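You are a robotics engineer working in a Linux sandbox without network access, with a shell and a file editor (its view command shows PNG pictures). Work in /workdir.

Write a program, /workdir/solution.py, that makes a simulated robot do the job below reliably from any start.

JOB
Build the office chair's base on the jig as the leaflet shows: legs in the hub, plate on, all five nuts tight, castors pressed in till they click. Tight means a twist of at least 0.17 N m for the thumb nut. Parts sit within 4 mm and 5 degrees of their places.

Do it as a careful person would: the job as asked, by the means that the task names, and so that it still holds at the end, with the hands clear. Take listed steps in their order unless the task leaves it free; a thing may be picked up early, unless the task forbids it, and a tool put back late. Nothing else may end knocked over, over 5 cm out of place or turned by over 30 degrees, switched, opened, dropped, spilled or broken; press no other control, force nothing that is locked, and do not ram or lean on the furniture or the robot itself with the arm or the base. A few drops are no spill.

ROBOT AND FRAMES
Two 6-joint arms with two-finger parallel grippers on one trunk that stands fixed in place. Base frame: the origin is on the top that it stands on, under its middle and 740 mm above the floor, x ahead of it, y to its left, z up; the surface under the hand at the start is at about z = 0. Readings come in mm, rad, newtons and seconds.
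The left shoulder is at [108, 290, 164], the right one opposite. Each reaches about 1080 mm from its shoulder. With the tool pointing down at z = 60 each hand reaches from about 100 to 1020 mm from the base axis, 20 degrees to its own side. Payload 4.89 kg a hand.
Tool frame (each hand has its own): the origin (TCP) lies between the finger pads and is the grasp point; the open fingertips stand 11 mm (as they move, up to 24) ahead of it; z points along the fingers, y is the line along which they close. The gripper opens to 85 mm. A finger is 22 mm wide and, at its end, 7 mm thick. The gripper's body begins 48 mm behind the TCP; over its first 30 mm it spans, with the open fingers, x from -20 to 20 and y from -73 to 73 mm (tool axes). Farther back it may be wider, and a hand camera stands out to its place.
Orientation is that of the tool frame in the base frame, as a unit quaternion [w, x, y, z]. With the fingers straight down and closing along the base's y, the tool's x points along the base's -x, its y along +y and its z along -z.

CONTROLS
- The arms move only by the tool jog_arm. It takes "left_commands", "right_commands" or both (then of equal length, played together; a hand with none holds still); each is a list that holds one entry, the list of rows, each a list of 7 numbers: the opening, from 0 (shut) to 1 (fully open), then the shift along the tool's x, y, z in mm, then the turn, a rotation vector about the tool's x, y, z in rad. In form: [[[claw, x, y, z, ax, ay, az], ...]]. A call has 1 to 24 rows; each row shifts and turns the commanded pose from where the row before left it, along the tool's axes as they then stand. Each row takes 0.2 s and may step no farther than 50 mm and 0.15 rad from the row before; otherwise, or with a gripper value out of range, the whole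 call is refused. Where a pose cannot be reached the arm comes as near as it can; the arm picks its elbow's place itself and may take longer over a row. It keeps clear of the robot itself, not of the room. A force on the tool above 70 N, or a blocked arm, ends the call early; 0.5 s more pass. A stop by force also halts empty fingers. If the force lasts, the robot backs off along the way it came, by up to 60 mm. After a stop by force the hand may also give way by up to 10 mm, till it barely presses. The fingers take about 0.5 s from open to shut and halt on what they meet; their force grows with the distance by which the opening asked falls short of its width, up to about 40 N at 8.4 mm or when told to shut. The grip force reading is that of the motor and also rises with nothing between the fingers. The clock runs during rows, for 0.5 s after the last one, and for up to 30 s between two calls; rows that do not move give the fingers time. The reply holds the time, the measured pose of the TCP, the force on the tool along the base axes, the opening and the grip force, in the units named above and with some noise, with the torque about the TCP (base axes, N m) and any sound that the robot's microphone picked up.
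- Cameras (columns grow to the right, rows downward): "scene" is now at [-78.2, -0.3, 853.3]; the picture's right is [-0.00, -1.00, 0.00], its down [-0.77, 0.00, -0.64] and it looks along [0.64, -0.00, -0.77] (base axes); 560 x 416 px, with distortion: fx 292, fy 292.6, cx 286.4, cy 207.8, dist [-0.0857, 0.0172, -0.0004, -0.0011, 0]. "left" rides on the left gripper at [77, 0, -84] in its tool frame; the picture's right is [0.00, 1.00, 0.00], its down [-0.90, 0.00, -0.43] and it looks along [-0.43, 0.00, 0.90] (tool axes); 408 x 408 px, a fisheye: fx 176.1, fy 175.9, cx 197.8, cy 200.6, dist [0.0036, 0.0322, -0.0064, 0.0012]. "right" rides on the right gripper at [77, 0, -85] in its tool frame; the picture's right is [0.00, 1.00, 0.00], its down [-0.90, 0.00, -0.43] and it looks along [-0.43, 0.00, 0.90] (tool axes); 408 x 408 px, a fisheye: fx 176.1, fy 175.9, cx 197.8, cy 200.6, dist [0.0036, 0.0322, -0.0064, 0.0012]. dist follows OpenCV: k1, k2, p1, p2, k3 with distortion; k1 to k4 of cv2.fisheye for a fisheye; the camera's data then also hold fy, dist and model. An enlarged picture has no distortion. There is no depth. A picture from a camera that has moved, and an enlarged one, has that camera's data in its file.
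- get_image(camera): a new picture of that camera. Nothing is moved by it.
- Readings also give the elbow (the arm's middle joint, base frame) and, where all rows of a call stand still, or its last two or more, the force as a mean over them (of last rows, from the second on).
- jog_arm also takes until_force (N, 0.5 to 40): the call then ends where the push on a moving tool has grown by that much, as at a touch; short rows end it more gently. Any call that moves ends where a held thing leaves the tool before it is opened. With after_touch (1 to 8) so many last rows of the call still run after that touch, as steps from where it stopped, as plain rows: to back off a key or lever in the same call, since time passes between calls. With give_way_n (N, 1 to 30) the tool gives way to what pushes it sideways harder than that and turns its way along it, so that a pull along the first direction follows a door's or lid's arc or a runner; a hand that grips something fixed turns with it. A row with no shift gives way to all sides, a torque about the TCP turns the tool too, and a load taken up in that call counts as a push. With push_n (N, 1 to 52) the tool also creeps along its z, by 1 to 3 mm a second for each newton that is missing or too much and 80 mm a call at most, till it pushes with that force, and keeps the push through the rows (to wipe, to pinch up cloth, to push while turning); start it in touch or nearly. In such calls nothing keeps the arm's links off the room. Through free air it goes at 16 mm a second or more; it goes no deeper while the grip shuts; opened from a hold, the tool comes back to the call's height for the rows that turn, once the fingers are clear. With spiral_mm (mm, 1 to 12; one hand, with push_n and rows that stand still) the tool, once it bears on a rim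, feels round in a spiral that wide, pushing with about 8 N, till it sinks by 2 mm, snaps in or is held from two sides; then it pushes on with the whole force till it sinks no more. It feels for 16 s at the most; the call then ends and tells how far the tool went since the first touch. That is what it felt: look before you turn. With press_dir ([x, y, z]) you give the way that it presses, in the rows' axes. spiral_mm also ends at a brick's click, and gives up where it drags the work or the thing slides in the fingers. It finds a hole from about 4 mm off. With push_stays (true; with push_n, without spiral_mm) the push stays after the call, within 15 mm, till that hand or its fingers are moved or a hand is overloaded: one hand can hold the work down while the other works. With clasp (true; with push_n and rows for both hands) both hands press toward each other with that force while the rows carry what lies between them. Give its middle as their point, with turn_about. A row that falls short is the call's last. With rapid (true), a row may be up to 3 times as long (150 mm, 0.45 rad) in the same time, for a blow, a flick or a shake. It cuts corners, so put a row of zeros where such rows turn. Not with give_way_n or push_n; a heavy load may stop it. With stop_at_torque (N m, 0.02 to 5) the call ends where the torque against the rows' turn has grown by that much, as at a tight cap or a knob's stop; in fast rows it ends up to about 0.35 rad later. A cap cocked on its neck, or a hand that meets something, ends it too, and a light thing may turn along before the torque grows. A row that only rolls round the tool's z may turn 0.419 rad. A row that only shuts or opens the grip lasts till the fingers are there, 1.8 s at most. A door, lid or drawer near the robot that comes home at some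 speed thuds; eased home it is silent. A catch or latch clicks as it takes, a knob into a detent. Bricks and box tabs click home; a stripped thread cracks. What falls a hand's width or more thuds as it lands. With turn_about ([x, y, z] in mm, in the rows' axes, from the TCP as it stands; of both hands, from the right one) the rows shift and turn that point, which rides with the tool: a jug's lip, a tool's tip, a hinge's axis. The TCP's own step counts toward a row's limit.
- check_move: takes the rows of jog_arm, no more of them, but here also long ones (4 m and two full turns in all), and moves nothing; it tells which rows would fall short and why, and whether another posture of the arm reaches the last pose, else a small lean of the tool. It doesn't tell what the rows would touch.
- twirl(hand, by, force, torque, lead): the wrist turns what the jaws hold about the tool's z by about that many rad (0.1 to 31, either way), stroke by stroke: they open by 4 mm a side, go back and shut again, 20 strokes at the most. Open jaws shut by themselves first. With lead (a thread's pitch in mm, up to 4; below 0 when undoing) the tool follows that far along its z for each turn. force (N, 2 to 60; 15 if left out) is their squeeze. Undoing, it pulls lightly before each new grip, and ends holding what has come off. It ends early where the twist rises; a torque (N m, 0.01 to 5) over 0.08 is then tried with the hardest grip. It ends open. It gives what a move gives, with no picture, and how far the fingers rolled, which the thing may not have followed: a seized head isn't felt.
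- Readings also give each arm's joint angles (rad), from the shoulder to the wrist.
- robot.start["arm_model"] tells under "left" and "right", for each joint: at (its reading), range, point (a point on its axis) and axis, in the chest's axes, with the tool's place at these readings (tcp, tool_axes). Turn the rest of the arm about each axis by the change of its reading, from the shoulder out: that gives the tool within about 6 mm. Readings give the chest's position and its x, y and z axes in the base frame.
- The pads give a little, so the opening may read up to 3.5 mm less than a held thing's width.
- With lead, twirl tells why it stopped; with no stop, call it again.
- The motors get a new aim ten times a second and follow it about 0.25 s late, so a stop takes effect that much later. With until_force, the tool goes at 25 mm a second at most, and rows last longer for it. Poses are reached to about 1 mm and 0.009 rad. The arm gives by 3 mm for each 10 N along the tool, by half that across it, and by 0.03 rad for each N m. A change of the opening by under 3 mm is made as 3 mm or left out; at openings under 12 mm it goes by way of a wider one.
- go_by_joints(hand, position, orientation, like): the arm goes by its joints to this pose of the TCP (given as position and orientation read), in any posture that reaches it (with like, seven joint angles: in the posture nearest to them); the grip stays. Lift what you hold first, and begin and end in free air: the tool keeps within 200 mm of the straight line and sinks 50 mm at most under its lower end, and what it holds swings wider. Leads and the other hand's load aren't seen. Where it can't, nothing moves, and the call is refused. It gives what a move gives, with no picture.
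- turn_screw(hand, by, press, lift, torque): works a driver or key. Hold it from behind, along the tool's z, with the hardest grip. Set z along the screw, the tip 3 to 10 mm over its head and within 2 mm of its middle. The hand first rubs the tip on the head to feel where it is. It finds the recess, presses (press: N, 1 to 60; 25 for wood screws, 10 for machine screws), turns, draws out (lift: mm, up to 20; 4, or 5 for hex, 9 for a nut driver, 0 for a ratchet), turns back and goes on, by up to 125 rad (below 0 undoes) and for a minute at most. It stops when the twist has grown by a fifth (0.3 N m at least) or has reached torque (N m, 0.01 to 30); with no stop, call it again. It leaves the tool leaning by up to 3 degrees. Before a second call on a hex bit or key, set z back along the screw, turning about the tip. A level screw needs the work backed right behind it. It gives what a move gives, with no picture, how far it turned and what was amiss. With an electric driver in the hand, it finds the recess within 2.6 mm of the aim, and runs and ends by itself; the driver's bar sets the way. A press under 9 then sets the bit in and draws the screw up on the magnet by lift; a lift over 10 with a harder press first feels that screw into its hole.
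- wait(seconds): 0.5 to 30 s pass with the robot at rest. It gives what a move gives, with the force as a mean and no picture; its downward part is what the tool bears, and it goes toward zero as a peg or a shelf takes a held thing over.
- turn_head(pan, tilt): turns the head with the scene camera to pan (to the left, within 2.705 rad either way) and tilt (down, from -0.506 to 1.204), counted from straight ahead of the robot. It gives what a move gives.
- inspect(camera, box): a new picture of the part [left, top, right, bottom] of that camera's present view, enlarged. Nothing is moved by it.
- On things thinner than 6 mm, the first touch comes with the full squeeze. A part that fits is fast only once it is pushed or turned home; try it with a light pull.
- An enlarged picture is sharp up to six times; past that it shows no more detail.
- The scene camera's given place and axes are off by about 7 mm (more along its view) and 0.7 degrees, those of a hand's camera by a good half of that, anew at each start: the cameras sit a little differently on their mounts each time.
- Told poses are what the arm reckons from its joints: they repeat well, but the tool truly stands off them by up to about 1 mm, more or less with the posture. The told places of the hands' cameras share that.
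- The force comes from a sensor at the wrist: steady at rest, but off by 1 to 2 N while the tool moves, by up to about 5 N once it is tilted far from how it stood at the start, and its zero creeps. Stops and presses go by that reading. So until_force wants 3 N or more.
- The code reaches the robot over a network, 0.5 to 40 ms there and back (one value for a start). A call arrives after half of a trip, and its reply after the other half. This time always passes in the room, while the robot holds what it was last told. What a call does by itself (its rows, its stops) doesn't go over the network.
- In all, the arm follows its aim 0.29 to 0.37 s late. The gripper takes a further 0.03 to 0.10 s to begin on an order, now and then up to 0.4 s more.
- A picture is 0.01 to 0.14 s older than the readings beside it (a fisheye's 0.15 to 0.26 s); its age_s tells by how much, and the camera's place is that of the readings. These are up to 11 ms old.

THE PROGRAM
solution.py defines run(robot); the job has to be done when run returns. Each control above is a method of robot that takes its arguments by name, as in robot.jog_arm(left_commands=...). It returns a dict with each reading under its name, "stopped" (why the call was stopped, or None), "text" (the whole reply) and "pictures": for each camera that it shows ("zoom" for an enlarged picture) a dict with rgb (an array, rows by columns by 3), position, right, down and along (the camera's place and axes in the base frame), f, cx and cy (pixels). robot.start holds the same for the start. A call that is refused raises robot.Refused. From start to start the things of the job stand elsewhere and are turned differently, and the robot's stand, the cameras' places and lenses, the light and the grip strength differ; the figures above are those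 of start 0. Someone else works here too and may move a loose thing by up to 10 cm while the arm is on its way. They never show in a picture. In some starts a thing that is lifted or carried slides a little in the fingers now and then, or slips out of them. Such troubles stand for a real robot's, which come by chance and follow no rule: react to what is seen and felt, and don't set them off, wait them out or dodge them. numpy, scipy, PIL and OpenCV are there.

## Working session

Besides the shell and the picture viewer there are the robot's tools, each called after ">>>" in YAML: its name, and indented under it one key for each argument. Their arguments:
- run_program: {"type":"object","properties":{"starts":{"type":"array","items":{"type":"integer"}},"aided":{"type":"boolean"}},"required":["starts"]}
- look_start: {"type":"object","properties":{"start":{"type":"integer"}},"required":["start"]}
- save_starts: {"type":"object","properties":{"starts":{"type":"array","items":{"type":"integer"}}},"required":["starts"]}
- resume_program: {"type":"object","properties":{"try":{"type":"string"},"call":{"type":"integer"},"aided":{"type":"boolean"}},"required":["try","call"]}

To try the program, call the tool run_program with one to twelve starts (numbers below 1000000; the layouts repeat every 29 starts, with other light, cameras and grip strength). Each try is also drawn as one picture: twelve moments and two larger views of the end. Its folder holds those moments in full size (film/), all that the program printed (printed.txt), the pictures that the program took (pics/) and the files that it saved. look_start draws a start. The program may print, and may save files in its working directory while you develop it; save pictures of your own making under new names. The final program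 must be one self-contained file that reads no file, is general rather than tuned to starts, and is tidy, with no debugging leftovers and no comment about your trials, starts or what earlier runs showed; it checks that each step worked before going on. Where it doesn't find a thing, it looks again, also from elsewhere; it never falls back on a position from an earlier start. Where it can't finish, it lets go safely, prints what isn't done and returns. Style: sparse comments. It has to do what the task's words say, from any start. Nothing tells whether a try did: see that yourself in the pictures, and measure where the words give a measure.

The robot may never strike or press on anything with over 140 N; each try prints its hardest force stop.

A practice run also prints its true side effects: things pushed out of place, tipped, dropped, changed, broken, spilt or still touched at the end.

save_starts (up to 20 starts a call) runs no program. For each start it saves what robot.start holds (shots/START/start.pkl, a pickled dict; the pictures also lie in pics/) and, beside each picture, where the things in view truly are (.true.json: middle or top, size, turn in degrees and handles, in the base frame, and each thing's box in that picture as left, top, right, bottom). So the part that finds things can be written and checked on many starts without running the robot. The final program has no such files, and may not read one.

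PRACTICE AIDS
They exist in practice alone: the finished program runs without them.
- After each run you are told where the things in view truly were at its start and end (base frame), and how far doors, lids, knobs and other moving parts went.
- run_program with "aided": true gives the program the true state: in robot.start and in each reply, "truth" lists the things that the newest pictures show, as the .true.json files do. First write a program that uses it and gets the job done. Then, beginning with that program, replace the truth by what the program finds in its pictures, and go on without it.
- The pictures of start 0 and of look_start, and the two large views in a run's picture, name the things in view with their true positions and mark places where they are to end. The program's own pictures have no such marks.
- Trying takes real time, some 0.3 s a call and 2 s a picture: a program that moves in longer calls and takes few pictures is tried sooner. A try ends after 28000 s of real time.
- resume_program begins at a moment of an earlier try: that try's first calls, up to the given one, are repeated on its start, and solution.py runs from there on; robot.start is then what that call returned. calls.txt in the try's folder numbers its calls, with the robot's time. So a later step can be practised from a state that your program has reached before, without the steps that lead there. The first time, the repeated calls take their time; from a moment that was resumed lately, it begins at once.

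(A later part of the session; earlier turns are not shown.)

>>> run_program:
  starts: [13,0,1,3,6,14,16,33,34,36,41,46]
  aided: true

```text
start 13: the program ran to its end; ended at 2444 s after 872 calls; force stops 0; side effects: none; picture: runs/040_start13/film.png
truly, at the start (base frame, mm): base leg middle [740.0, -506.0, 17.0], turned 90.0 degrees; base leg middle [660.0, -506.0, 17.0], turned 90.0 degrees; base leg middle [580.0, -506.0, 17.0], turned 90.0 degrees; base leg middle [500.0, -506.0, 17.0], turned 90.0 degrees; base leg middle [420.0, -506.0, 17.0], turned 90.0 degrees; clamp plate middle [750.0, 401.0, 9.0], turned -171.0 degrees; twin-wheel castor middle [625.0, 164.0, 24.0], turned 67.0 degrees; thumb nut middle [847.0, 238.0, 11.0], turned 9.0 degrees; twin-wheel castor middle [759.0, 133.0, 24.0], turned 23.0 degrees; thumb nut middle [588.0, 391.0, 11.0], turned 121.0 degrees; twin-wheel castor middle [262.0, 342.0, 24.0], turned -136.0 degrees; thumb nut middle [312.0, 183.0, 11.0], turned 48.0 degrees; twin-wheel castor middle [458.0, 92.0, 24.0], turned -144.0 degrees; thumb nut middle [377.0, 166.0, 11.0], turned -57.0 degrees; twin-wheel castor middle [449.0, 404.0, 24.0], turned -4.0 degrees; thumb nut middle [449.0, 281.0, 11.0], turned 124.0 degrees
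truly, at the end (base frame, mm): base leg middle [664.0, -251.0, 51.0], turned -71.0 degrees; base leg middle [491.0, -196.0, 51.0], turned -144.0 degrees; base leg middle [769.0, -103.0, 51.0], turned 1.0 degrees; base leg middle [491.0, -15.0, 51.0], turned 144.0 degrees; base leg middle [663.0, 41.0, 51.0], turned 72.0 degrees; clamp plate middle [616.0, -106.0, 71.0], turned 162.0 degrees; twin-wheel castor middle [395.0, 55.0, 102.0], turned 144.0 degrees; thumb nut middle [597.0, -51.0, 76.0], turned -124.0 degrees; twin-wheel castor middle [395.0, -265.0, 102.0], turned -144.0 degrees; thumb nut middle [661.0, -72.0, 76.0], turned -8.0 degrees; twin-wheel castor middle [700.0, 153.0, 102.0], turned 72.0 degrees; thumb nut middle [597.0, -159.0, 76.0], turned 179.0 degrees; twin-wheel castor middle [701.0, -363.0, 102.0], turned -72.0 degrees; thumb nut middle [558.0, -105.0, 76.0], turned -101.0 degrees; twin-wheel castor middle [887.0, -104.0, 102.0], turned -6.0 degrees; thumb nut middle [661.0, -139.0, 76.0], turned 137.0 degrees
leg 2: the right hand has lost its load
leg 3: the leaflet did not slide to where it should
leg 5: the leaflet did not slide to where it should
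The base is built.

start 0: the program ran to its end; ended at 2112 s after 670 calls; force stops 0; side effects: none; picture: runs/040_start0/film.png
truly, at the start (base frame, mm): base leg middle [790.0, -306.0, 17.0], turned 90.0 degrees; base leg middle [710.0, -306.0, 17.0], turned 90.0 degrees; base leg middle [630.0, -306.0, 17.0], turned 90.0 degrees; base leg middle [550.0, -306.0, 17.0], turned 90.0 degrees; base leg middle [470.0, -306.0, 17.0], turned 90.0 degrees; clamp plate middle [833.0, 612.0, 9.0], turned 4.0 degrees; twin-wheel castor middle [876.0, 476.0, 24.0], turned -68.0 degrees; thumb nut middle [632.0, 356.0, 11.0], turned -167.0 degrees; twin-wheel castor middle [308.0, 387.0, 24.0], turned -107.0 degrees; thumb nut middle [466.0, 577.0, 11.0], turned -141.0 degrees; twin-wheel castor middle [802.0, 313.0, 24.0], turned 127.0 degrees; thumb nut middle [502.0, 526.0, 11.0], turned -102.0 degrees; twin-wheel castor middle [681.0, 544.0, 24.0], turned -8.0 degrees; thumb nut middle [691.0, 346.0, 11.0], turned 41.0 degrees; twin-wheel castor middle [557.0, 368.0, 24.0], turned -153.0 degrees; thumb nut middle [446.0, 341.0, 11.0], turned -142.0 degrees
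truly, at the end (base frame, mm): base leg middle [712.0, -52.0, 51.0], turned -72.0 degrees; base leg middle [539.0, 4.0, 51.0], turned -144.0 degrees; base leg middle [819.0, 94.0, 51.0], turned 0.0 degrees; base leg middle [712.0, 242.0, 51.0], turned 72.0 degrees; base leg middle [539.0, 185.0, 51.0], turned 145.0 degrees; clamp plate middle [666.0, 95.0, 70.0], turned -54.0 degrees; twin-wheel castor middle [747.0, 355.0, 102.0], turned 72.0 degrees; thumb nut middle [608.0, 95.0, 75.0], turned -169.0 degrees; twin-wheel castor middle [443.0, 253.0, 102.0], turned 145.0 degrees; thumb nut middle [711.0, 129.0, 75.0], turned 54.0 degrees; twin-wheel castor middle [937.0, 94.0, 102.0], turned 0.0 degrees; thumb nut middle [647.0, 149.0, 75.0], turned -69.0 degrees; twin-wheel castor middle [748.0, -164.0, 102.0], turned -72.0 degrees; thumb nut middle [647.0, 41.0, 75.0], turned 157.0 degrees; twin-wheel castor middle [443.0, -65.0, 102.0], turned -144.0 degrees; thumb nut middle [711.0, 62.0, 75.0], turned -132.0 degrees
castor 1: the castor is no longer where it was
The base is built.

start 1: the program ran to its end; ended at 2254 s after 697 calls; force stops 0; side effects: none; picture: runs/040_start1/film.png
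truly, at the start (base frame, mm): base leg middle [740.0, -456.0, 17.0], turned 90.0 degrees; base leg middle [660.0, -456.0, 17.0], turned 90.0 degrees; base leg middle [580.0, -456.0, 17.0], turned 90.0 degrees; base leg middle [500.0, -456.0, 17.0], turned 90.0 degrees; base leg middle [420.0, -456.0, 17.0], turned 90.0 degrees; clamp plate middle [784.0, 434.0, 9.0], turned 79.0 degrees; twin-wheel castor middle [807.0, 289.0, 24.0], turned -36.0 degrees; thumb nut middle [577.0, 382.0, 11.0], turned 62.0 degrees; twin-wheel castor middle [590.0, 219.0, 24.0], turned -27.0 degrees; thumb nut middle [376.0, 455.0, 11.0], turned 68.0 degrees; twin-wheel castor middle [790.0, 125.0, 24.0], turned 171.0 degrees; thumb nut middle [556.0, 243.0, 11.0], turned 21.0 degrees; twin-wheel castor middle [413.0, 159.0, 24.0], turned -135.0 degrees; thumb nut middle [515.0, 224.0, 11.0], turned 42.0 degrees; twin-wheel castor middle [466.0, 342.0, 24.0], turned -129.0 degrees; thumb nut middle [611.0, 474.0, 11.0], turned -64.0 degrees
truly, at the end (base frame, mm): base leg middle [769.0, -54.0, 51.0], turned 0.0 degrees; base leg middle [662.0, -202.0, 51.0], turned -73.0 degrees; base leg middle [489.0, -145.0, 51.0], turned -145.0 degrees; base leg middle [489.0, 36.0, 51.0], turned 144.0 degrees; base leg middle [662.0, 92.0, 51.0], turned 72.0 degrees; clamp plate middle [614.0, -55.0, 71.0], turned 18.0 degrees; twin-wheel castor middle [393.0, -213.0, 102.0], turned -144.0 degrees; thumb nut middle [597.0, -1.0, 76.0], turned -25.0 degrees; twin-wheel castor middle [697.0, -314.0, 102.0], turned -72.0 degrees; thumb nut middle [661.0, -89.0, 76.0], turned 6.0 degrees; twin-wheel castor middle [888.0, -54.0, 102.0], turned 0.0 degrees; thumb nut middle [597.0, -109.0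, 76.0], turned -11.0 degrees; twin-wheel castor middle [394.0, 106.0, 102.0], turned 144.0 degrees; thumb nut middle [661.0, -21.0, 76.0], turned 49.0 degrees; twin-wheel castor middle [699.0, 204.0, 102.0], turned 72.0 degrees; thumb nut middle [558.0, -55.0, 76.0], turned 46.0 degrees
The base is built.

start 3: the program ran to its end; ended at 2135 s after 668 calls; force stops 0; side effects: none; picture: runs/040_start3/film.png
truly, at the start (base frame, mm): base leg middle [790.0, -356.0, 17.0], turned 90.0 degrees; base leg middle [710.0, -356.0, 17.0], turned 90.0 degrees; base leg middle [630.0, -356.0, 17.0], turned 90.0 degrees; base leg middle [550.0, -356.0, 17.0], turned 90.0 degrees; base leg middle [470.0, -356.0, 17.0], turned 90.0 degrees; clamp plate middle [795.0, 551.0, 9.0], turned 67.0 degrees; twin-wheel castor middle [558.0, 283.0, 24.0], turned 108.0 degrees; thumb nut middle [353.0, 467.0, 11.0], turned -148.0 degrees; twin-wheel castor middle [472.0, 461.0, 24.0], turned 115.0 degrees; thumb nut middle [361.0, 327.0, 11.0], turned -77.0 degrees; twin-wheel castor middle [676.0, 319.0, 24.0], turned 0.0 degrees; thumb nut middle [600.0, 631.0, 11.0], turned -106.0 degrees; twin-wheel castor middle [591.0, 520.0, 24.0], turned -86.0 degrees; thumb nut middle [930.0, 224.0, 11.0], turned -148.0 degrees; twin-wheel castor middle [558.0, 420.0, 24.0], turned -133.0 degrees; thumb nut middle [440.0, 572.0, 11.0], turned -11.0 degrees
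truly, at the end (base frame, mm): base leg middle [819.0, 45.0, 51.0], turned 0.0 degrees; base leg middle [713.0, 192.0, 51.0], turned 72.0 degrees; base leg middle [713.0, -101.0, 51.0], turned -72.0 degrees; base leg middle [539.0, 136.0, 51.0], turned 144.0 degrees; base leg middle [540.0, -46.0, 51.0], turned -144.0 degrees; clamp plate middle [664.0, 45.0, 71.0], turned 18.0 degrees; twin-wheel castor middle [750.0, 305.0, 102.0], turned 71.0 degrees; thumb nut middle [647.0, 99.0, 76.0], turned -17.0 degrees; twin-wheel castor middle [937.0, 45.0, 102.0], turned 0.0 degrees; thumb nut middle [711.0, 11.0, 76.0], turned -1.0 degrees; twin-wheel castor middle [444.0, 205.0, 102.0], turned 145.0 degrees; thumb nut middle [711.0, 78.0, 76.0], turned 49.0 degrees; twin-wheel castor middle [444.0, -115.0, 102.0], turned -144.0 degrees; thumb nut middle [647.0, -9.0, 76.0], turned 131.0 degrees; twin-wheel castor middle [750.0, -214.0, 102.0], turned -72.0 degrees; thumb nut middle [608.0, 45.0, 76.0], turned 137.0 degrees
castor 2: the castor has rolled between the fingers
castor 4: the castor has rolled between the fingers
castor 4: the left arm was stopped: stopped in row 7 (left hand): the held thing left the tool; the commanded pose is now the measured one
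The base is built.

start 6: the program ran to its end; ended at 2358 s after 801 calls; force stops 0; side effects: none; picture: runs/040_start6/film.png
truly, at the start (base frame, mm): base leg middle [890.0, -406.0, 17.0], turned 90.0 degrees; base leg middle [810.0, -406.0, 17.0], turned 90.0 degrees; base leg middle [730.0, -406.0, 17.0], turned 90.0 degrees; base leg middle [650.0, -406.0, 17.0], turned 90.0 degrees; base leg middle [570.0, -406.0, 17.0], turned 90.0 degrees; clamp plate middle [929.0, 548.0, 9.0], turned 165.0 degrees; twin-wheel castor middle [999.0, 286.0, 24.0], turned -80.0 degrees; thumb nut middle [762.0, 535.0, 11.0], turned -161.0 degrees; twin-wheel castor middle [888.0, 247.0, 24.0], turned 56.0 degrees; thumb nut middle [711.0, 502.0, 11.0], turned 157.0 degrees; twin-wheel castor middle [570.0, 213.0, 24.0], turned 167.0 degrees; thumb nut middle [428.0, 279.0, 11.0], turned 47.0 degrees; twin-wheel castor middle [685.0, 423.0, 24.0], turned 11.0 degrees; thumb nut middle [559.0, 391.0, 11.0], turned 119.0 degrees; twin-wheel castor middle [456.0, 396.0, 24.0], turned 136.0 degrees; thumb nut middle [716.0, 259.0, 11.0], turned 147.0 degrees
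truly, at the end (base frame, mm): base leg middle [919.0, -3.0, 51.0], turned 1.0 degrees; base leg middle [641.0, -96.0, 51.0], turned -143.0 degrees; base leg middle [813.0, -152.0, 51.0], turned -72.0 degrees; base leg middle [641.0, 86.0, 51.0], turned 144.0 degrees; base leg middle [814.0, 141.0, 51.0], turned 71.0 degrees; clamp plate middle [765.0, -5.0, 71.0], turned 162.0 degrees; twin-wheel castor middle [546.0, 156.0, 102.0], turned 144.0 degrees; thumb nut middle [708.0, -5.0, 76.0], turned -174.0 degrees; twin-wheel castor middle [850.0, -264.0, 102.0], turned -72.0 degrees; thumb nut middle [811.0, -39.0, 76.0], turned -23.0 degrees; twin-wheel castor middle [546.0, -167.0, 102.0], turned -144.0 degrees; thumb nut middle [747.0, 49.0, 76.0], turned 99.0 degrees; twin-wheel castor middle [851.0, 253.0, 102.0], turned 72.0 degrees; thumb nut middle [747.0, -59.0, 76.0], turned 29.0 degrees; twin-wheel castor middle [1037.0, -3.0, 102.0], turned -4.0 degrees; thumb nut middle [811.0, 29.0, 76.0], turned -90.0 degrees
leg 1: the leaflet did not slide to where it should
leg 3: the leaflet did not slide to where it should
leg 3: the right hand has lost its load
castor 2: the castor has slid too far in the fingers
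The base is built.

start 14: the program ran to its end; ended at 1924 s after 632 calls; force stops 0; side effects: none; picture: runs/040_start14/film.png
truly, at the start (base frame, mm): base leg middle [790.0, -356.0, 17.0], turned 90.0 degrees; base leg middle [710.0, -356.0, 17.0], turned 90.0 degrees; base leg middle [630.0, -356.0, 17.0], turned 90.0 degrees; base leg middle [550.0, -356.0, 17.0], turned 90.0 degrees; base leg middle [470.0, -356.0, 17.0], turned 90.0 degrees; clamp plate middle [786.0, 571.0, 9.0], turned -134.0 degrees; twin-wheel castor middle [595.0, 479.0, 24.0], turned 46.0 degrees; thumb nut middle [646.0, 311.0, 11.0], turned -66.0 degrees; twin-wheel castor middle [792.0, 439.0, 24.0], turned 47.0 degrees; thumb nut middle [738.0, 323.0, 11.0], turned 158.0 degrees; twin-wheel castor middle [516.0, 287.0, 24.0], turned -60.0 degrees; thumb nut middle [492.0, 516.0, 11.0], turned 84.0 degrees; twin-wheel castor middle [608.0, 590.0, 24.0], turned 10.0 degrees; thumb nut middle [395.0, 515.0, 11.0], turned 91.0 degrees; twin-wheel castor middle [337.0, 387.0, 24.0], turned 142.0 degrees; thumb nut middle [436.0, 435.0, 11.0], turned 24.0 degrees
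truly, at the end (base frame, mm): base leg middle [713.0, -101.0, 51.0], turned -72.0 degrees; base leg middle [712.0, 192.0, 51.0], turned 72.0 degrees; base leg middle [540.0, -46.0, 51.0], turned -144.0 degrees; base leg middle [540.0, 136.0, 51.0], turned 144.0 degrees; base leg middle [819.0, 47.0, 51.0], turned 1.0 degrees; clamp plate middle [665.0, 45.0, 71.0], turned 162.0 degrees; twin-wheel castor middle [750.0, -214.0, 102.0], turned -72.0 degrees; thumb nut middle [608.0, 45.0, 76.0], turned -32.0 degrees; twin-wheel castor middle [445.0, -115.0, 102.0], turned -144.0 degrees; thumb nut middle [647.0, -9.0, 76.0], turned 99.0 degrees; twin-wheel castor middle [444.0, 205.0, 102.0], turned 144.0 degrees; thumb nut middle [711.0, 79.0, 76.0], turned -135.0 degrees; twin-wheel castor middle [937.0, 48.0, 102.0], turned -2.0 degrees; thumb nut middle [711.0, 11.0, 76.0], turned -157.0 degrees; twin-wheel castor middle [748.0, 305.0, 102.0], turned 72.0 degrees; thumb nut middle [647.0, 99.0, 76.0], turned 148.0 degrees
The base is built.

start 16: the program ran to its end; ended at 1986 s after 614 calls; force stops 0; side effects: none; picture: runs/040_start16/film.png
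truly, at the start (base frame, mm): base leg middle [790.0, -406.0, 17.0], turned 90.0 degrees; base leg middle [710.0, -406.0, 17.0], turned 90.0 degrees; base leg middle [630.0, -406.0, 17.0], turned 90.0 degrees; base leg middle [550.0, -406.0, 17.0], turned 90.0 degrees; base leg middle [470.0, -406.0, 17.0], turned 90.0 degrees; clamp plate middle [807.0, 505.0, 9.0], turned 47.0 degrees; twin-wheel castor middle [874.0, 126.0, 24.0], turned 61.0 degrees; thumb nut middle [385.0, 570.0, 11.0], turned -63.0 degrees; twin-wheel castor middle [822.0, 420.0, 25.0], turned -19.0 degrees; thumb nut middle [451.0, 411.0, 11.0], turned -5.0 degrees; twin-wheel castor middle [622.0, 422.0, 24.0], turned 88.0 degrees; thumb nut middle [650.0, 517.0, 11.0], turned -124.0 degrees; twin-wheel castor middle [592.0, 261.0, 24.0], turned -144.0 degrees; thumb nut middle [345.0, 279.0, 11.0], turned 166.0 degrees; twin-wheel castor middle [458.0, 194.0, 24.0], turned -56.0 degrees; thumb nut middle [523.0, 465.0, 11.0], turned 66.0 degrees
truly, at the end (base frame, mm): base leg middle [540.0, -96.0, 51.0], turned -144.0 degrees; base leg middle [712.0, 142.0, 51.0], turned 72.0 degrees; base leg middle [712.0, -152.0, 51.0], turned -72.0 degrees; base leg middle [541.0, 86.0, 51.0], turned 144.0 degrees; base leg middle [819.0, -6.0, 51.0], turned 0.0 degrees; clamp plate middle [664.0, -5.0, 71.0], turned -126.0 degrees; twin-wheel castor middle [445.0, 155.0, 102.0], turned 144.0 degrees; thumb nut middle [711.0, -39.0, 76.0], turned 105.0 degrees; twin-wheel castor middle [748.0, -264.0, 102.0], turned -72.0 degrees; thumb nut middle [711.0, 29.0, 76.0], turned -36.0 degrees; twin-wheel castor middle [937.0, -8.0, 102.0], turned -3.0 degrees; thumb nut middle [608.0, -5.0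, 76.0], turned -178.0 degrees; twin-wheel castor middle [444.0, -165.0, 102.0], turned -144.0 degrees; thumb nut middle [647.0, -59.0, 75.0], turned -27.0 degrees; twin-wheel castor middle [748.0, 254.0, 102.0], turned 72.0 degrees; thumb nut middle [647.0, 49.0, 76.0], turned -75.0 degrees
castor 1: the castor is no longer where it was
The base is built.

start 33: the program ran to its end; ended at 2185 s after 721 calls; force stops 0; side effects: none; picture: runs/040_start33/film.png
truly, at the start (base frame, mm): base leg middle [840.0, -406.0, 17.0], turned 90.0 degrees; base leg middle [760.0, -406.0, 17.0], turned 90.0 degrees; base leg middle [680.0, -406.0, 17.0], turned 90.0 degrees; base leg middle [600.0, -406.0, 17.0], turned 90.0 degrees; base leg middle [520.0, -406.0, 17.0], turned 90.0 degrees; clamp plate middle [898.0, 506.0, 9.0], turned 75.0 degrees; twin-wheel castor middle [924.0, 172.0, 24.0], turned 83.0 degrees; thumb nut middle [677.0, 390.0, 11.0], turned 164.0 degrees; twin-wheel castor middle [742.0, 469.0, 24.0], turned 103.0 degrees; thumb nut middle [569.0, 274.0, 11.0], turned 95.0 degrees; twin-wheel castor middle [815.0, 290.0, 24.0], turned 48.0 degrees; thumb nut middle [512.0, 185.0, 11.0], turned -160.0 degrees; twin-wheel castor middle [350.0, 299.0, 24.0], turned -127.0 degrees; thumb nut middle [961.0, 274.0, 11.0], turned -106.0 degrees; twin-wheel castor middle [463.0, 457.0, 24.0], turned 4.0 degrees; thumb nut middle [616.0, 209.0, 11.0], turned -125.0 degrees
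truly, at the end (base frame, mm): base leg middle [763.0, -151.0, 51.0], turned -72.0 degrees; base leg middle [591.0, 86.0, 51.0], turned 144.0 degrees; base leg middle [590.0, -95.0, 51.0], turned -144.0 degrees; base leg middle [869.0, -4.0, 51.0], turned 1.0 degrees; base leg middle [763.0, 141.0, 51.0], turned 72.0 degrees; clamp plate middle [715.0, -6.0, 71.0], turned 18.0 degrees; twin-wheel castor middle [494.0, -164.0, 102.0], turned -144.0 degrees; thumb nut middle [658.0, -5.0, 76.0], turned 57.0 degrees; twin-wheel castor middle [496.0, 156.0, 102.0], turned 143.0 degrees; thumb nut middle [761.0, 28.0, 76.0], turned 42.0 degrees; twin-wheel castor middle [800.0, 253.0, 102.0], turned 72.0 degrees; thumb nut middle [761.0, -39.0, 76.0], turned 157.0 degrees; twin-wheel castor middle [799.0, -264.0, 102.0], turned -72.0 degrees; thumb nut middle [697.0, 49.0, 76.0], turned 72.0 degrees; twin-wheel castor middle [987.0, -3.0, 102.0], turned -3.0 degrees; thumb nut middle [697.0, -59.0, 76.0], turned -25.0 degrees
thumb nut 3: the thumb nut does not lie in its seat
castor 1: the left hand has lost its load
The base is built.

start 34: the program ran to its end; ended at 2291 s after 737 calls; force stops 5, the hardest at 435 N; side effects: none; picture: runs/040_start34/film.png
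truly, at the start (base frame, mm): base leg middle [790.0, -456.0, 17.0], turned 90.0 degrees; base leg middle [710.0, -456.0, 17.0], turned 90.0 degrees; base leg middle [630.0, -456.0, 17.0], turned 90.0 degrees; base leg middle [550.0, -456.0, 17.0], turned 90.0 degrees; base leg middle [470.0, -456.0, 17.0], turned 90.0 degrees; clamp plate middle [840.0, 441.0, 9.0], turned 81.0 degrees; twin-wheel castor middle [885.0, 120.0, 24.0], turned 106.0 degrees; thumb nut middle [878.0, 227.0, 11.0], turned 12.0 degrees; twin-wheel castor middle [668.0, 227.0, 24.0], turned 96.0 degrees; thumb nut middle [478.0, 373.0, 11.0], turned -9.0 degrees; twin-wheel castor middle [333.0, 333.0, 24.0], turned 157.0 degrees; thumb nut middle [434.0, 129.0, 11.0], turned -89.0 degrees; twin-wheel castor middle [385.0, 212.0, 24.0], turned 129.0 degrees; thumb nut middle [519.0, 222.0, 11.0], turned 151.0 degrees; twin-wheel castor middle [682.0, 527.0, 24.0], turned -90.0 degrees; thumb nut middle [545.0, 347.0, 11.0], turned -129.0 degrees
truly, at the end (base frame, mm): base leg middle [713.0, -203.0, 51.0], turned -72.0 degrees; base leg middle [540.0, 36.0, 51.0], turned 144.0 degrees; base leg middle [540.0, -146.0, 51.0], turned -144.0 degrees; base leg middle [714.0, 91.0, 51.0], turned 71.0 degrees; base leg middle [819.0, -54.0, 51.0], turned 1.0 degrees; clamp plate middle [666.0, -55.0, 71.0], turned 18.0 degrees; twin-wheel castor middle [885.0, 120.0, 24.0], turned 106.0 degrees; thumb nut middle [647.0, -1.0, 75.0], turned -179.0 degrees; twin-wheel castor middle [766.0, 187.0, 102.0], turned 8.0 degrees; thumb nut middle [711.0, -22.0, 76.0], turned 17.0 degrees; twin-wheel castor middle [937.0, -53.0, 102.0], turned -3.0 degrees; thumb nut middle [647.0, -109.0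, 76.0], turned 156.0 degrees; twin-wheel castor middle [750.0, -315.0, 102.0], turned -72.0 degrees; thumb nut middle [608.0, -55.0, 76.0], turned 56.0 degrees; twin-wheel castor middle [631.0, 205.0, 28.0], turned 10.0 degrees; thumb nut middle [711.0, -89.0, 76.0], turned -33.0 degrees
thumb nut 2: the thumb nut is no longer where it was
castor 3: the left arm was stopped: stopped in row 2 (left hand): the force on the tool passed its limit at 435 N (the readings are from after the stop); the commanded pose is now the measured one
castor 3: the left arm was stopped: stopped in row 6 (left hand): the force on the tool passed its limit at 84 N (the readings are from after the stop); the commanded pose is now the measured one
castor 3: the left arm was stopped: stopped in row 4 (left hand): the force on the tool passed its limit at 84 N (the readings are from after the stop); the commanded pose is now the measured one
castor 3: there is no way to take a castor to its seat
castor 3: the castor has slid too far in the fingers
castor 3: the castor does not lie in its seat
castor 3: the castor does not lie in its seat
castor 3: the castor does not lie in its seat
castor 3: the castor does not lie in its seat
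castor 3: the castor does not lie in its seat
castor 3: the castor does not lie in its seat
castor 3: the castor does not lie in its seat
Not done: castor 3, castor 4, castor 5

start 36: the program ran to its end; ended at 2354 s after 827 calls; force stops 0; side effects: none; picture: runs/040_start36/film.png
truly, at the start (base frame, mm): base leg middle [890.0, -406.0, 17.0], turned 90.0 degrees; base leg middle [810.0, -406.0, 17.0], turned 90.0 degrees; base leg middle [730.0, -406.0, 17.0], turned 90.0 degrees; base leg middle [650.0, -406.0, 17.0], turned 90.0 degrees; base leg middle [570.0, -406.0, 17.0], turned 90.0 degrees; clamp plate middle [950.0, 518.0, 9.0], turned 160.0 degrees; twin-wheel castor middle [933.0, 181.0, 24.0], turned 60.0 degrees; thumb nut middle [616.0, 438.0, 11.0], turned 172.0 degrees; twin-wheel castor middle [953.0, 283.0, 24.0], turned -155.0 degrees; thumb nut middle [438.0, 293.0, 11.0], turned -120.0 degrees; twin-wheel castor middle [641.0, 209.0, 24.0], turned -164.0 degrees; thumb nut middle [979.0, 379.0, 11.0], turned 106.0 degrees; twin-wheel castor middle [710.0, 463.0, 24.0], turned -148.0 degrees; thumb nut middle [494.0, 471.0, 11.0], turned 153.0 degrees; twin-wheel castor middle [724.0, 583.0, 24.0], turned 126.0 degrees; thumb nut middle [715.0, 258.0, 11.0], turned 135.0 degrees
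truly, at the end (base frame, mm): base leg middle [640.0, -95.0, 51.0], turned -144.0 degrees; base leg middle [640.0, 85.0, 51.0], turned 144.0 degrees; base leg middle [813.0, -151.0, 51.0], turned -72.0 degrees; base leg middle [920.0, -5.0, 51.0], turned 0.0 degrees; base leg middle [813.0, 141.0, 51.0], turned 72.0 degrees; clamp plate middle [765.0, -4.0, 71.0], turned 90.0 degrees; twin-wheel castor middle [545.0, 154.0, 102.0], turned 144.0 degrees; thumb nut middle [811.0, -39.0, 76.0], turned -152.0 degrees; twin-wheel castor middle [544.0, -164.0, 102.0], turned -144.0 degrees; thumb nut middle [708.0, -5.0, 76.0], turned 148.0 degrees; twin-wheel castor middle [1038.0, -6.0, 102.0], turned -3.0 degrees; thumb nut middle [747.0, -59.0, 76.0], turned -61.0 degrees; twin-wheel castor middle [850.0, 253.0, 102.0], turned 72.0 degrees; thumb nut middle [747.0, 49.0, 76.0], turned -122.0 degrees; twin-wheel castor middle [850.0, -263.0, 102.0], turned -72.0 degrees; thumb nut middle [811.0, 29.0, 76.0], turned 174.0 degrees
thumb nut 3: the thumb nut does not catch the thread
The base is built.

start 41: the program ran to its end; ended at 2091 s after 680 calls; force stops 0; side effects: none; picture: runs/040_start41/film.png
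truly, at the start (base frame, mm): base leg middle [840.0, -506.0, 17.0], turned 90.0 degrees; base leg middle [760.0, -506.0, 17.0], turned 90.0 degrees; base leg middle [680.0, -506.0, 17.0], turned 90.0 degrees; base leg middle [600.0, -506.0, 17.0], turned 90.0 degrees; base leg middle [520.0, -506.0, 17.0], turned 90.0 degrees; clamp plate middle [840.0, 465.0, 9.0], turned -77.0 degrees; twin-wheel castor middle [556.0, 168.0, 24.0], turned 148.0 degrees; thumb nut middle [911.0, 242.0, 11.0], turned -84.0 degrees; twin-wheel castor middle [918.0, 325.0, 24.0], turned 39.0 degrees; thumb nut middle [490.0, 379.0, 11.0], turned -62.0 degrees; twin-wheel castor middle [930.0, 46.0, 24.0], turned 156.0 degrees; thumb nut middle [666.0, 298.0, 11.0], turned -60.0 degrees; twin-wheel castor middle [746.0, 160.0, 24.0], turned -54.0 degrees; thumb nut middle [429.0, 140.0, 11.0], turned -55.0 degrees; twin-wheel castor middle [376.0, 251.0, 24.0], turned 72.0 degrees; thumb nut middle [620.0, 380.0, 11.0], turned -73.0 degrees
truly, at the end (base frame, mm): base leg middle [590.0, -195.0, 51.0], turned -144.0 degrees; base leg middle [869.0, -105.0, 51.0], turned 0.0 degrees; base leg middle [764.0, -251.0, 51.0], turned -71.0 degrees; base leg middle [590.0, -14.0, 51.0], turned 144.0 degrees; base leg middle [762.0, 41.0, 51.0], turned 72.0 degrees; clamp plate middle [715.0, -104.0, 71.0], turned -54.0 degrees; twin-wheel castor middle [494.0, 55.0, 102.0], turned 144.0 degrees; thumb nut middle [697.0, -51.0, 76.0], turned -17.0 degrees; twin-wheel castor middle [802.0, -363.0, 102.0], turned -72.0 degrees; thumb nut middle [658.0, -105.0, 76.0], turned -47.0 degrees; twin-wheel castor middle [494.0, -264.0, 102.0], turned -144.0 degrees; thumb nut middle [697.0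, -159.0, 76.0], turned -126.0 degrees; twin-wheel castor middle [798.0, 154.0, 102.0], turned 72.0 degrees; thumb nut middle [761.0, -72.0, 76.0], turned -127.0 degrees; twin-wheel castor middle [988.0, -105.0, 102.0], turned 0.0 degrees; thumb nut middle [761.0, -139.0, 76.0], turned -171.0 degrees
thumb nut 3: the left hand has lost its load
thumb nut 4: the thumb nut is no longer where it was
The base is built.

start 46: the program ran to its end; ended at 1943 s after 605 calls; force stops 0; side effects: none; picture: runs/040_start46/film.png
truly, at the start (base frame, mm): base leg middle [840.0, -356.0, 17.0], turned 90.0 degrees; base leg middle [760.0, -356.0, 17.0], turned 90.0 degrees; base leg middle [680.0, -356.0, 17.0], turned 90.0 degrees; base leg middle [600.0, -356.0, 17.0], turned 90.0 degrees; base leg middle [520.0, -356.0, 17.0], turned 90.0 degrees; clamp plate middle [873.0, 539.0, 9.0], turned 155.0 degrees; twin-wheel castor middle [897.0, 164.0, 27.0], turned -135.0 degrees; twin-wheel castor middle [916.0, 287.0, 24.0], turned 18.0 degrees; thumb nut middle [666.0, 308.0, 11.0], turned 108.0 degrees; twin-wheel castor middle [606.0, 229.0, 27.0], turned -109.0 degrees; thumb nut middle [924.0, 406.0, 11.0], turned -146.0 degrees; twin-wheel castor middle [580.0, 504.0, 24.0], turned -38.0 degrees; thumb nut middle [686.0, 583.0, 11.0], turned 4.0 degrees; twin-wheel castor middle [830.0, 301.0, 24.0], turned -84.0 degrees; thumb nut middle [538.0, 247.0, 11.0], turned 164.0 degrees; leaflet middle [340.0, -2.0, 133.0], turned 96.0 degrees
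truly, at the end (base frame, mm): base leg middle [591.0, 136.0, 51.0], turned 144.0 degrees; base leg middle [762.0, -102.0, 51.0], turned -72.0 degrees; base leg middle [590.0, -45.0, 51.0], turned -144.0 degrees; base leg middle [869.0, 46.0, 51.0], turned 0.0 degrees; base leg middle [762.0, 191.0, 51.0], turned 72.0 degrees; clamp plate middle [715.0, 45.0, 71.0], turned 162.0 degrees; twin-wheel castor middle [798.0, -215.0, 102.0], turned -73.0 degrees; thumb nut middle [697.0, -9.0, 76.0], turned -57.0 degrees; twin-wheel castor middle [496.0, 206.0, 102.0], turned 144.0 degrees; thumb nut middle [761.0, 11.0, 76.0], turned 87.0 degrees; twin-wheel castor middle [987.0, 45.0, 102.0], turned -3.0 degrees; thumb nut middle [761.0, 78.0, 76.0], turned -161.0 degrees; twin-wheel castor middle [495.0, -114.0, 102.0], turned -143.0 degrees; thumb nut middle [658.0, 45.0, 76.0], turned 93.0 degrees; twin-wheel castor middle [798.0, 304.0, 102.0], turned 72.0 degrees; thumb nut middle [697.0, 99.0, 76.0], turned 138.0 degrees
castor 5: the left arm was stopped: stopped in row 12 (left hand): the held thing left the tool; the commanded pose is now the measured one
The base is built.
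```

```bash
cd /workdir; awk '/^== castor 3/,0' runs/040_start34/log.txt | cut -c1-260 | head -120
```

```text
== castor 3 call 495 t=1655.0 real 1373 missing [0, 0, 0, 0]
    study castor [500, 502] [-0.4 -0.4  0.1  0.9  0.3 -1.4] 0.85 161 | est-true [-0.1 -0.5  1.3] yaw 96.0 tilt 90
    recognise castor [500, 502] -> [651.2 204.5  25.3] ypr [96.3 -0.  90. ] 0.84 159 | est-true [-0.1 -0.5  1.3] yaw 96.0 tilt 90 5.2s
  take #502 left castor at [667.9 226.5  25.3] cost 11.0 w 53.5 g [15.2 34.8 43.3] ypr [ 54.5  45.2 134.8] to seat [743.5 185.2  82.7] ypr [132.   0.   0.]
    glance castor [505] [ 0.6 -0.2 -0.1  0.1 -0.2 -0.1] 0.86 71 | est-true [ 0.5 -0.7  1.2] yaw 96.0 tilt 90
    grip #507 w=53.1 F=[-1.0, -1.5, -1.8] T=[0.15, -0.05, -0.06]
   -> width 53.1
  swivel #507 
   -> False F [-1.0, -1.5, -1.8] T [0.15, -0.05, -0.06]
  insert #508 
    fitted castor [511] [-1.5  1.6  1.7  0.1  0.1  0.3] 0.82 48 | est-true [-0.8 -1.4  1.8] yaw 132.0 tilt 1
    hover leg [511] [ 0.8 -0.5  0.  -0.  -0.  -0. ] 0.95 33 | est-true [ 0.9 -0.8  1.9] yaw 72.0 tilt 0
    #513 t=1697.5 jog_arm {'until_force': 5} p=[710.0, 170.5, 127.8] F=[-2.0, 1.0, 0.4] w=53.1 g=46.7 ['stopped in row 13 (left hand): TOUCH']
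   -> depth [-2.1 -0.3  3.8 -0.4  0.3 -0.3]
    #516 t=1702.7 jog_arm {} p=[750.5, 155.1, 67.5] F=[44.1, 5.3, -0.4] w=84.2 g=8.5 ['stops so far: 1, the hardest at 435 N', 'stopped in row 2 (left hand): the force on the tool passed its limit at 435 N (the readings are from after the stop)']
castor 3: the left arm was stopped: stopped in row 2 (left hand): the force on the tool passed its limit at 435 N (the readings are from after the stop); the commanded pose is now the measured one
  look_at #516 [750.5 155.1   0. ] 300
    #517 t=1705.1 jog_arm {} p=[712.7, 168.7, 91.6] F=[2.8, 0.7, -3.0] w=85.1 g=0.4 ['stops so far: 2, the hardest at 435 N', 'stopped in row 6 (left hand): the force on the tool passed its limit at 84 N (the readings are from after the stop)']
castor 3: the left arm was stopped: stopped in row 6 (left hand): the force on the tool passed its limit at 84 N (the readings are from after the stop); the commanded pose is now the measured one
    #518 t=1706.6 jog_arm {} p=[702.9, 166.7, 103.1] F=[1.0, -1.5, -6.0] w=85.1 g=0.3 ['stops so far: 3, the hardest at 435 N', 'stopped in row 4 (left hand): the force on the tool passed its limit at 84 N (the readings are from after the stop)']
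castor 3: the left arm was stopped: stopped in row 4 (left hand): the force on the tool passed its limit at 84 N (the readings are from after the stop); the commanded pose is now the measured one
    recognise castor [522] -> [744.2 162.   52.3] ypr [ 13.1 -27.1 175.9] 0.47 -1 | est-true [  6.3 -20.4 -58.4] yaw 9.0 tilt 0 12.4s
    recognise castor [523] -> [739.3 163.3  54.4] ypr [ 10.2 -40.4 177.3] 0.54 11 | est-true [  2.6 -19.7 -50. ] yaw 9.0 tilt 0 12.6s
  make_room #523 cost inf
    recognise castor [526] -> [661.8 307.7  32.6] ypr [ -90.4  -49.9 -179.8] 0.23 -56 | est-true [-102.3   93.2  -67.3] yaw 9.0 tilt 0 8.9s
    recognise castor [527] -> [757.2 221.2 -10.4] ypr [-167.4   -7.6    6.4] 0.30 -23 | est-true [-24.2  32.5 -92. ] yaw 9.0 tilt 0 3.7s
    recognise castor [528] -> [763.8 189.9  22.6] ypr [  8.1 -16.5   0.8] 0.44 -2 | est-true [ 13.5   4.6 -56.5] yaw 9.0 tilt 0 3.6s
    recognise castor [529] -> [793.3 269.3  26.9] ypr [-76.8  60.7  12.8] 0.22 -44 | est-true [ 31.2  56.  -84.5] yaw 9.0 tilt 0 7.7s
    recognise castor [530] -> [732.5 184.7  50.9] ypr [   4.2  -21.2 -175. ] 0.47 -1 | est-true [ -6.2   1.2 -62.5] yaw 9.0 tilt 0 10.2s
castor 3: there is no way to take a castor to its seat
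    study castor [533, 535] [ 0.2  0.2  0.1  0.4 -0.4 -0.1] 0.83 159 | est-true [-0.1 -0.4  1.5] yaw -90.0 tilt 90
    recognise castor [533, 535] -> [700.8 546.8  25.5] ypr [-89.6  -0.4  90.3] 0.84 162 | est-true [-0.1 -0.4  1.5] yaw -90.0 tilt 90 13.4s
  take #535 left castor at [681.9 526.6  25.5] cost 6.7 w 57 g [20.   7.8 31.1] ypr [ -90.  -75. -180.] to seat [743.5 185.2  82.7] ypr [-18.   0.   0.]
    glance castor [537] [ 0.2  0.   0.3 -0.1 -0.4 -0.3] 0.93 107 | est-true [ 0.2 -0.4  1.8] yaw -90.0 tilt 90
    grip #539 w=57.1 F=[-1.0, 0.5, 3.6] T=[-0.01, -0.13, -0.01]
   -> width 57.1
  swivel #539 
   -> False F [-1.0, 0.5, 3.6] T [-0.01, -0.13, -0.01]
  insert #540 
    #541 t=1769.5 jog_arm {} p=[762.1, 185.0, 160.6] F=[-14.3, -1.3, 30.9] w=58.7 g=46.1 ['heard: snap', 'stops so far: 3, the hardest at 435 N']
    fitted castor [544] [ 0.8  0.2  1.  -0.1 -0.2  0.1] 0.16 -61 | est-true [  1.    2.8 -13.6] yaw -15.0 tilt 4
    fitted castor [544] [ 0.1 -0.9 -2.4  0.3  2.1  3.9] 0.84 75 | est-true [-0.2  0.1  1.2] yaw -15.0 tilt 4
    fitted castor [544] [ 0.6  1.9  3.3 -1.4  0.4  1.2] 0.51 6 | est-true [-0.9 -0.5 -0.4] yaw -15.0 tilt 4
    fitted castor [544] [-0.7 -1.7 -0.4 -2.8  1.8  1.7] 0.48 4 | est-true [-0.3  1.3  0.3] yaw -15.0 tilt 4
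    fitted castor [544] [ 0.6  1.1 -0.2  3.3  0.1  2. ] 0.44 -3 | est-true [-1.1 -2.   2.7] yaw -15.0 tilt 4
castor 3: the castor has slid too far in the fingers
  lay_down #544 
    #545 t=1777.2 jog_arm {'until_force': 14} p=[760.2, 186.8, 153.8] F=[-6.9, -0.3, 2.3] w=56.4 g=42.7 ['stops so far: 3, the hardest at 435 N', 'stopped in row 4 (left hand): TOUCH']
    #546 t=1778.7 jog_arm {} p=[732.7, 207.4, 154.5] F=[-3.4, -1.9, -0.2] w=54.5 g=45.6 ['stops so far: 4, the hardest at 435 N', 'stopped in row 5 (left hand): the force on the tool passed its limit at 91 N (the readings are from after the stop)']
    #547 t=1779.4 jog_arm {'until_force': 4} p=[739.2, 204.3, 156.2] F=[-2.5, 1.6, -0.6] w=54.5 g=45.2 ['stops so far: 4, the hardest at 435 N', 'stopped in row 1 (left hand): TOUCH']
  look_at #549 [755.9 246.    0. ] 300
    recognise castor [553] -> [638.8 235.7  20.2] ypr [ -1.7 -30.8   3.9] 0.43 -5 | est-true [15.2 29.2 18.8] yaw 10.0 tilt 90 7.6s
    recognise castor [554] -> [630.6 185.1   5.3] ypr [ -5.5 -83.7 -73.3] 0.60 33 | est-true [-1.9 -1.5 -2.1] yaw 10.0 tilt 90 10.4s
    study castor [557, 559] [ 0.8  0.  -1.6  0.6 -0.5 -0.9] 0.17 -128 | est-true [-29.9   8.3  54.8] yaw 8.0 tilt 0
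    recognise castor [557, 559] -> [745.6 182.6  84.8] ypr [ 7.9  0.1 -0.2] 0.84 171 | est-true [-0.6 -0.6  1.7] yaw 8.0 tilt 0 34.8s
  take #559 left castor at [765.5 185.5 103.7] cost 0.0 w 48.0 g [12.   0.  42.9] ypr [180.   0. 180.] to seat [743.5 185.2  82.7] ypr [72.  0.  0.]
    glance castor [561] [-0.1 -0.1 -0.  -0.1  0.1  0.1] 0.75 49 | est-true [-0.6 -0.7  1.7] yaw 8.0 tilt 0
    grip #563 w=47.9 F=[-0.7, -1.0, -0.5] T=[0.1, -0.15, 0.01]
   -> width 47.9
  swivel #563 
    #564 t=1819.7 jog_arm {'give_way_n': 4} p=[747.9, 157.4, 129.9] F=[-11.7, -26.9, 2.9] w=22.4 g=41.9 ['stops so far: 4, the hardest at 435 N', 'stopped in row 11 (left hand): the held thing left the tool']
   -> True F [-11.7, -26.9, 2.9] T [0.66, 0.56, -0.35]
    glance castor [567] [-1.3  0.3  0.5  1.5 -0.8 -1.3] 0.25 -35 | est-true [-13.1 -24.2   4.4] yaw 9.0 tilt 0
    glance castor [567] [-0.6  1.1 -0.4  2.  -1.  -6.3] 0.23 -39 | est-true [-12.4 -23.3   3.5] yaw 9.0 tilt 0
castor 3: the castor does not lie in its seat
  look_at #567 [750.4 165.4   0. ] 300
    recognise castor [570] -> [731.5 239.3  28.2] ypr [100.2 -62.4 -13.9] 0.34 -22 | est-true [-33.8  42.5 -47.5] yaw 9.0 tilt 0 14.4s
    recognise castor [571] -> [787.6 217.2  66.1] ypr [-176.     2.4  173.8] 0.43 -4 | est-true [  6.3  28.9 -55.6] yaw 9.0 tilt 0 13.8s
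    recognise castor [572] -> [746.6 183.8  41.7] ypr [   7.5  -31.4 -172.9] 0.45 -1 | est-true [ 11.    0.6 -65.9] yaw 9.0 tilt 0 11.6s
    recognise castor [573] -> [737.  208.5  60.6] ypr [   8.7   -6.9 -169.2] 0.43 -4 | est-true [ -3.6  26.3 -57.5] yaw 9.0 tilt 0 12.6s
    recognise castor [574] -> [447.   54.6  93.4] ypr [ 0.8 26.8 -1.1] 0.38 -11 | est-true [-157.6 -149.7   73.4] yaw 10.0 tilt 90 12.2s
  look_at #574 [815.3 184.4   0. ] 280
    recognise castor [577] -> [724.4 210.3  63.2] ypr [  -4.9   10.1 -179.9] 0.33 -17 | est-true [-21.3  19.9 -61. ] yaw 9.0 tilt 0 3.3s
    recognise castor [578] -> [668.2 184.  122.1] ypr [  90.8  -11.8 -175.1] 0.41 -5 | est-true [35.2  2.5 79.7] yaw 10.0 tilt 90 3.2s
    recognise castor [579] -> [522.   57.4 144.5] ypr [  61.1   59.1 -173.3] 0.57 7 | est-true [-113.8 -151.7   89.6] yaw 10.0 tilt 90 6.3s
    recognise castor [580] -> [741.  184.6  86.5] ypr [ 9.   1.8 -0.3] 0.83 60 | est-true [-0.7 -1.   2.9] yaw 9.0 tilt 0 4.7s
    study castor [583, 585] [ 1.   0.4 -1.4  0.4 -4.4  0.1] 0.89 164 | est-true [ 0.3 -0.7  1.5] yaw 9.0 tilt 0
    recognise castor [583, 585] -> [743.8 185.3  83.5] ypr [ 9.1 -3.1  0. ] 0.88 162 | est-true [ 0.5 -0.7  1.5] yaw 9.0 tilt 0 33.3s
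  take #585 left castor at [761.6 188.2 103.5] cost 0.3 w 48.0 g [10.   0.  42.6] ypr [180.  15. 180.] to seat [743.5 185.2  82.7] ypr [72.  0.  0.]
    glance castor [588] [ 0.3  0.1  0.3  0.  -0.  -0. ] 0.71 45 | est-true [-0.1 -0.7  1.8] yaw 9.0 tilt 0
    grip #590 w=47.9 F=[-1.4, -0.6, 0.3] T=[0.06, -0.19, 0.02]
   -> width 47.9
  swivel #590 
    #591 t=1896.0 jog_arm {'give_way_n': 4} p=[740.9, 155.1, 128.7] F=[-12.0, -27.8, 0.3] w=15.8 g=45.5 ['stops so far: 4, the hardest at 435 N', 'stopped in row 8 (left hand): the held thing left the tool']
   -> True F [-12.0, -27.8, 0.3] T [-0.45, -0.3, -0.18]
    glance castor [594] [-0.3 -0.6  0.6  0.6 -0.1 -0.5] 0.22 -41 | est-true [-17.4 -28.    3. ] yaw 9.0 tilt 0
    glance castor [594] [ 0.9 -1.3  0.  -1.9  0.4 -2.2] 0.23 -41 | est-true [-16.1 -28.7   2.4] yaw 9.0 tilt 0
castor 3: the castor does not lie in its seat
  look_at #594 [739.  158.7   0. ] 300
    recognise castor [597] -> [671.6 241.8  14.1] ypr [ 94.3 -60.1  -6. ] 0.26 -43 | est-true [39.1 30.3 12.9] yaw 10.0 tilt 90 3.7s
    recognise castor [598] -> [760.5 216.1  -1.2] ypr [109.2 -29.7  -0.4] 0.32 -22 | est-true [ -5.2  34.6 -76.8] yaw 9.0 tilt 0 3.9s
    recognise castor [599] -> [764.5 190.4  52.8] ypr [   8.9   -9.6 -177.9] 0.44 -4 | est-true [ 24.1   5.6 -64.6] yaw 9.0 tilt 0 4.8s
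    recognise castor [600] -> [735.6 231.8  47. ] ypr [100.1 -62.8 -14.2] 0.32 -29 | est-true [-30.8  34.9 -28.8] yaw 9.0 tilt 0 5.2s
    recognise castor [601] -> [481.8  86.4 110.1] ypr [-75.1   2.7  88.6] 0.40 -4 | est-true [-162.4 -142.8   81.6] yaw 10.0 tilt 90 12.6s
  look_at #601 [815.3 184.4   0. ] 280
    recognise castor [604] -> [728.4 202.7  56.5] ypr [ 6.7 11.8 -0.7] 0.37 -16 | est-true [-11.3  16.6 -31. ] yaw 9.0 tilt 0 7.0s
    recognise castor [605] -> [667.4 186.6 117. ] ypr [  91.2  -10.1 -172.1] 0.44 -2 | est-true [33.3  4.5 74. ] yaw 10.0 tilt 90 4.1s
    recognise castor [606] -> [741.3 184.2  87.1] ypr [ 8.8  3.1 -0.3] 0.84 59 | est-true [-0.9 -1.5  2.9] yaw 9.0 tilt 0 5.1s
    study castor [609, 611] [ 1.   0.2 -1.2  0.3 -4.2  0.1] 0.89 163 | est-true [ 0.1 -1.3  1.7] yaw 9.0 tilt 0
    recognise castor [609, 611] -> [744.7 184.8  83.8] ypr [ 8.9 -2.8 -0.1] 0.88 161 | est-true [ 0.5 -1.2  1.7] yaw 9.0 tilt 0 25.1s
  take #611 left castor at [762.8 187.7 103.7] cost 0.3 w 48.0 g [14.   0.  42.6] ypr [180. -15. 180.] to seat [743.5 185.2  82.7] ypr [72.  0.  0.]
    glance castor [613] [0.2 0.4 0.1 0.1 0.  0.1] 0.88 74 | est-true [-0.  -0.9  1.9] yaw 9.0 tilt 0
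    grip #615 w=47.9 F=[-1.5, -1.7, -0.6] T=[0.16, -0.21, -0.03]
   -> width 47.9
  swivel #615 
    #616 t=1968.4 jog_arm {'give_way_n': 4} p=[743.7, 158.1, 128.6] F=[-11.0, -25.7, 5.9] w=19.1 g=42.8 ['stops so far: 4, the hardest at 435 N', 'stopped in row 9 (left hand): the held thing left the tool']
   -> True F [-11.0, -25.7, 5.9] T [0.55, 0.26, -0.26]
    glance castor [619] [ 1.5 -0.2 -0.4 -2.5 -0.9  0.8] 0.24 -39 | est-true [-16.5 -23.8   3.1] yaw 9.0 tilt 0
    glance castor [619] [ 3.4  1.3 -1.1 -3.6 -0.3 -0.2] 0.18 -54 | est-true [-14.7 -22.3   2.4] yaw 9.0 tilt 0
castor 3: the castor does not lie in its seat
  look_at #619 [753.9 174.6   0. ] 300
    recognise castor [622] -> [669.5 243.1  15.6] ypr [ 90.3 -60.5  -0.5] 0.30 -33 | est-true [38.4 31.4 14.4] yaw 10.0 tilt 90 4.3s
    recognise castor [623] -> [768.7 213.  -11.6] ypr [-167.9  -13.3    0.1] 0.39 -10 | est-true [-10.1  20.9 -90.5] yaw 9.0 tilt 0 7.1s
    recognise castor [624] -> [788.8 211.6  62.1] ypr [-173.7   -0.5  174.4] 0.37 -16 | est-true [  4.5  22.3 -58.6] yaw 9.0 tilt 0 8.8s
    recognise castor [625] -> [711.3 186.2 121.2] ypr [ 89.6  -6.6 178.5] 0.35 -21 | est-true [-52.1  19.3   2.6] yaw 9.0 tilt 0 4.2s
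  look_at #625 [815.3 184.4   0. ] 280
    recognise castor [628] -> [767.9 208.6  61. ] ypr [-179.8   -0.3  177.4] 0.33 -20 | est-true [-16.3  20.4 -59.9] yaw 9.0 tilt 0 2.4s
    recognise castor [629] -> [672.2 187.  123. ] ypr [  90.2   -6.2 -179.3] 0.44 -3 | est-true [40.9  3.9 78.3] yaw 10.0 tilt 90 3.6s
    recognise castor [630] -> [743.  184.8  86.1] ypr [ 8.7  1.  -0.5] 0.86 70 | est-true [-0.9 -1.   2.7] yaw 9.0 tilt 0 5.0s
    study castor [633, 635] [ 0.6  0.2 -1.2  0.3 -3.1  0. ] 0.88 159 | est-true [-0.4 -0.8  1.6] yaw 9.0 tilt 0
```

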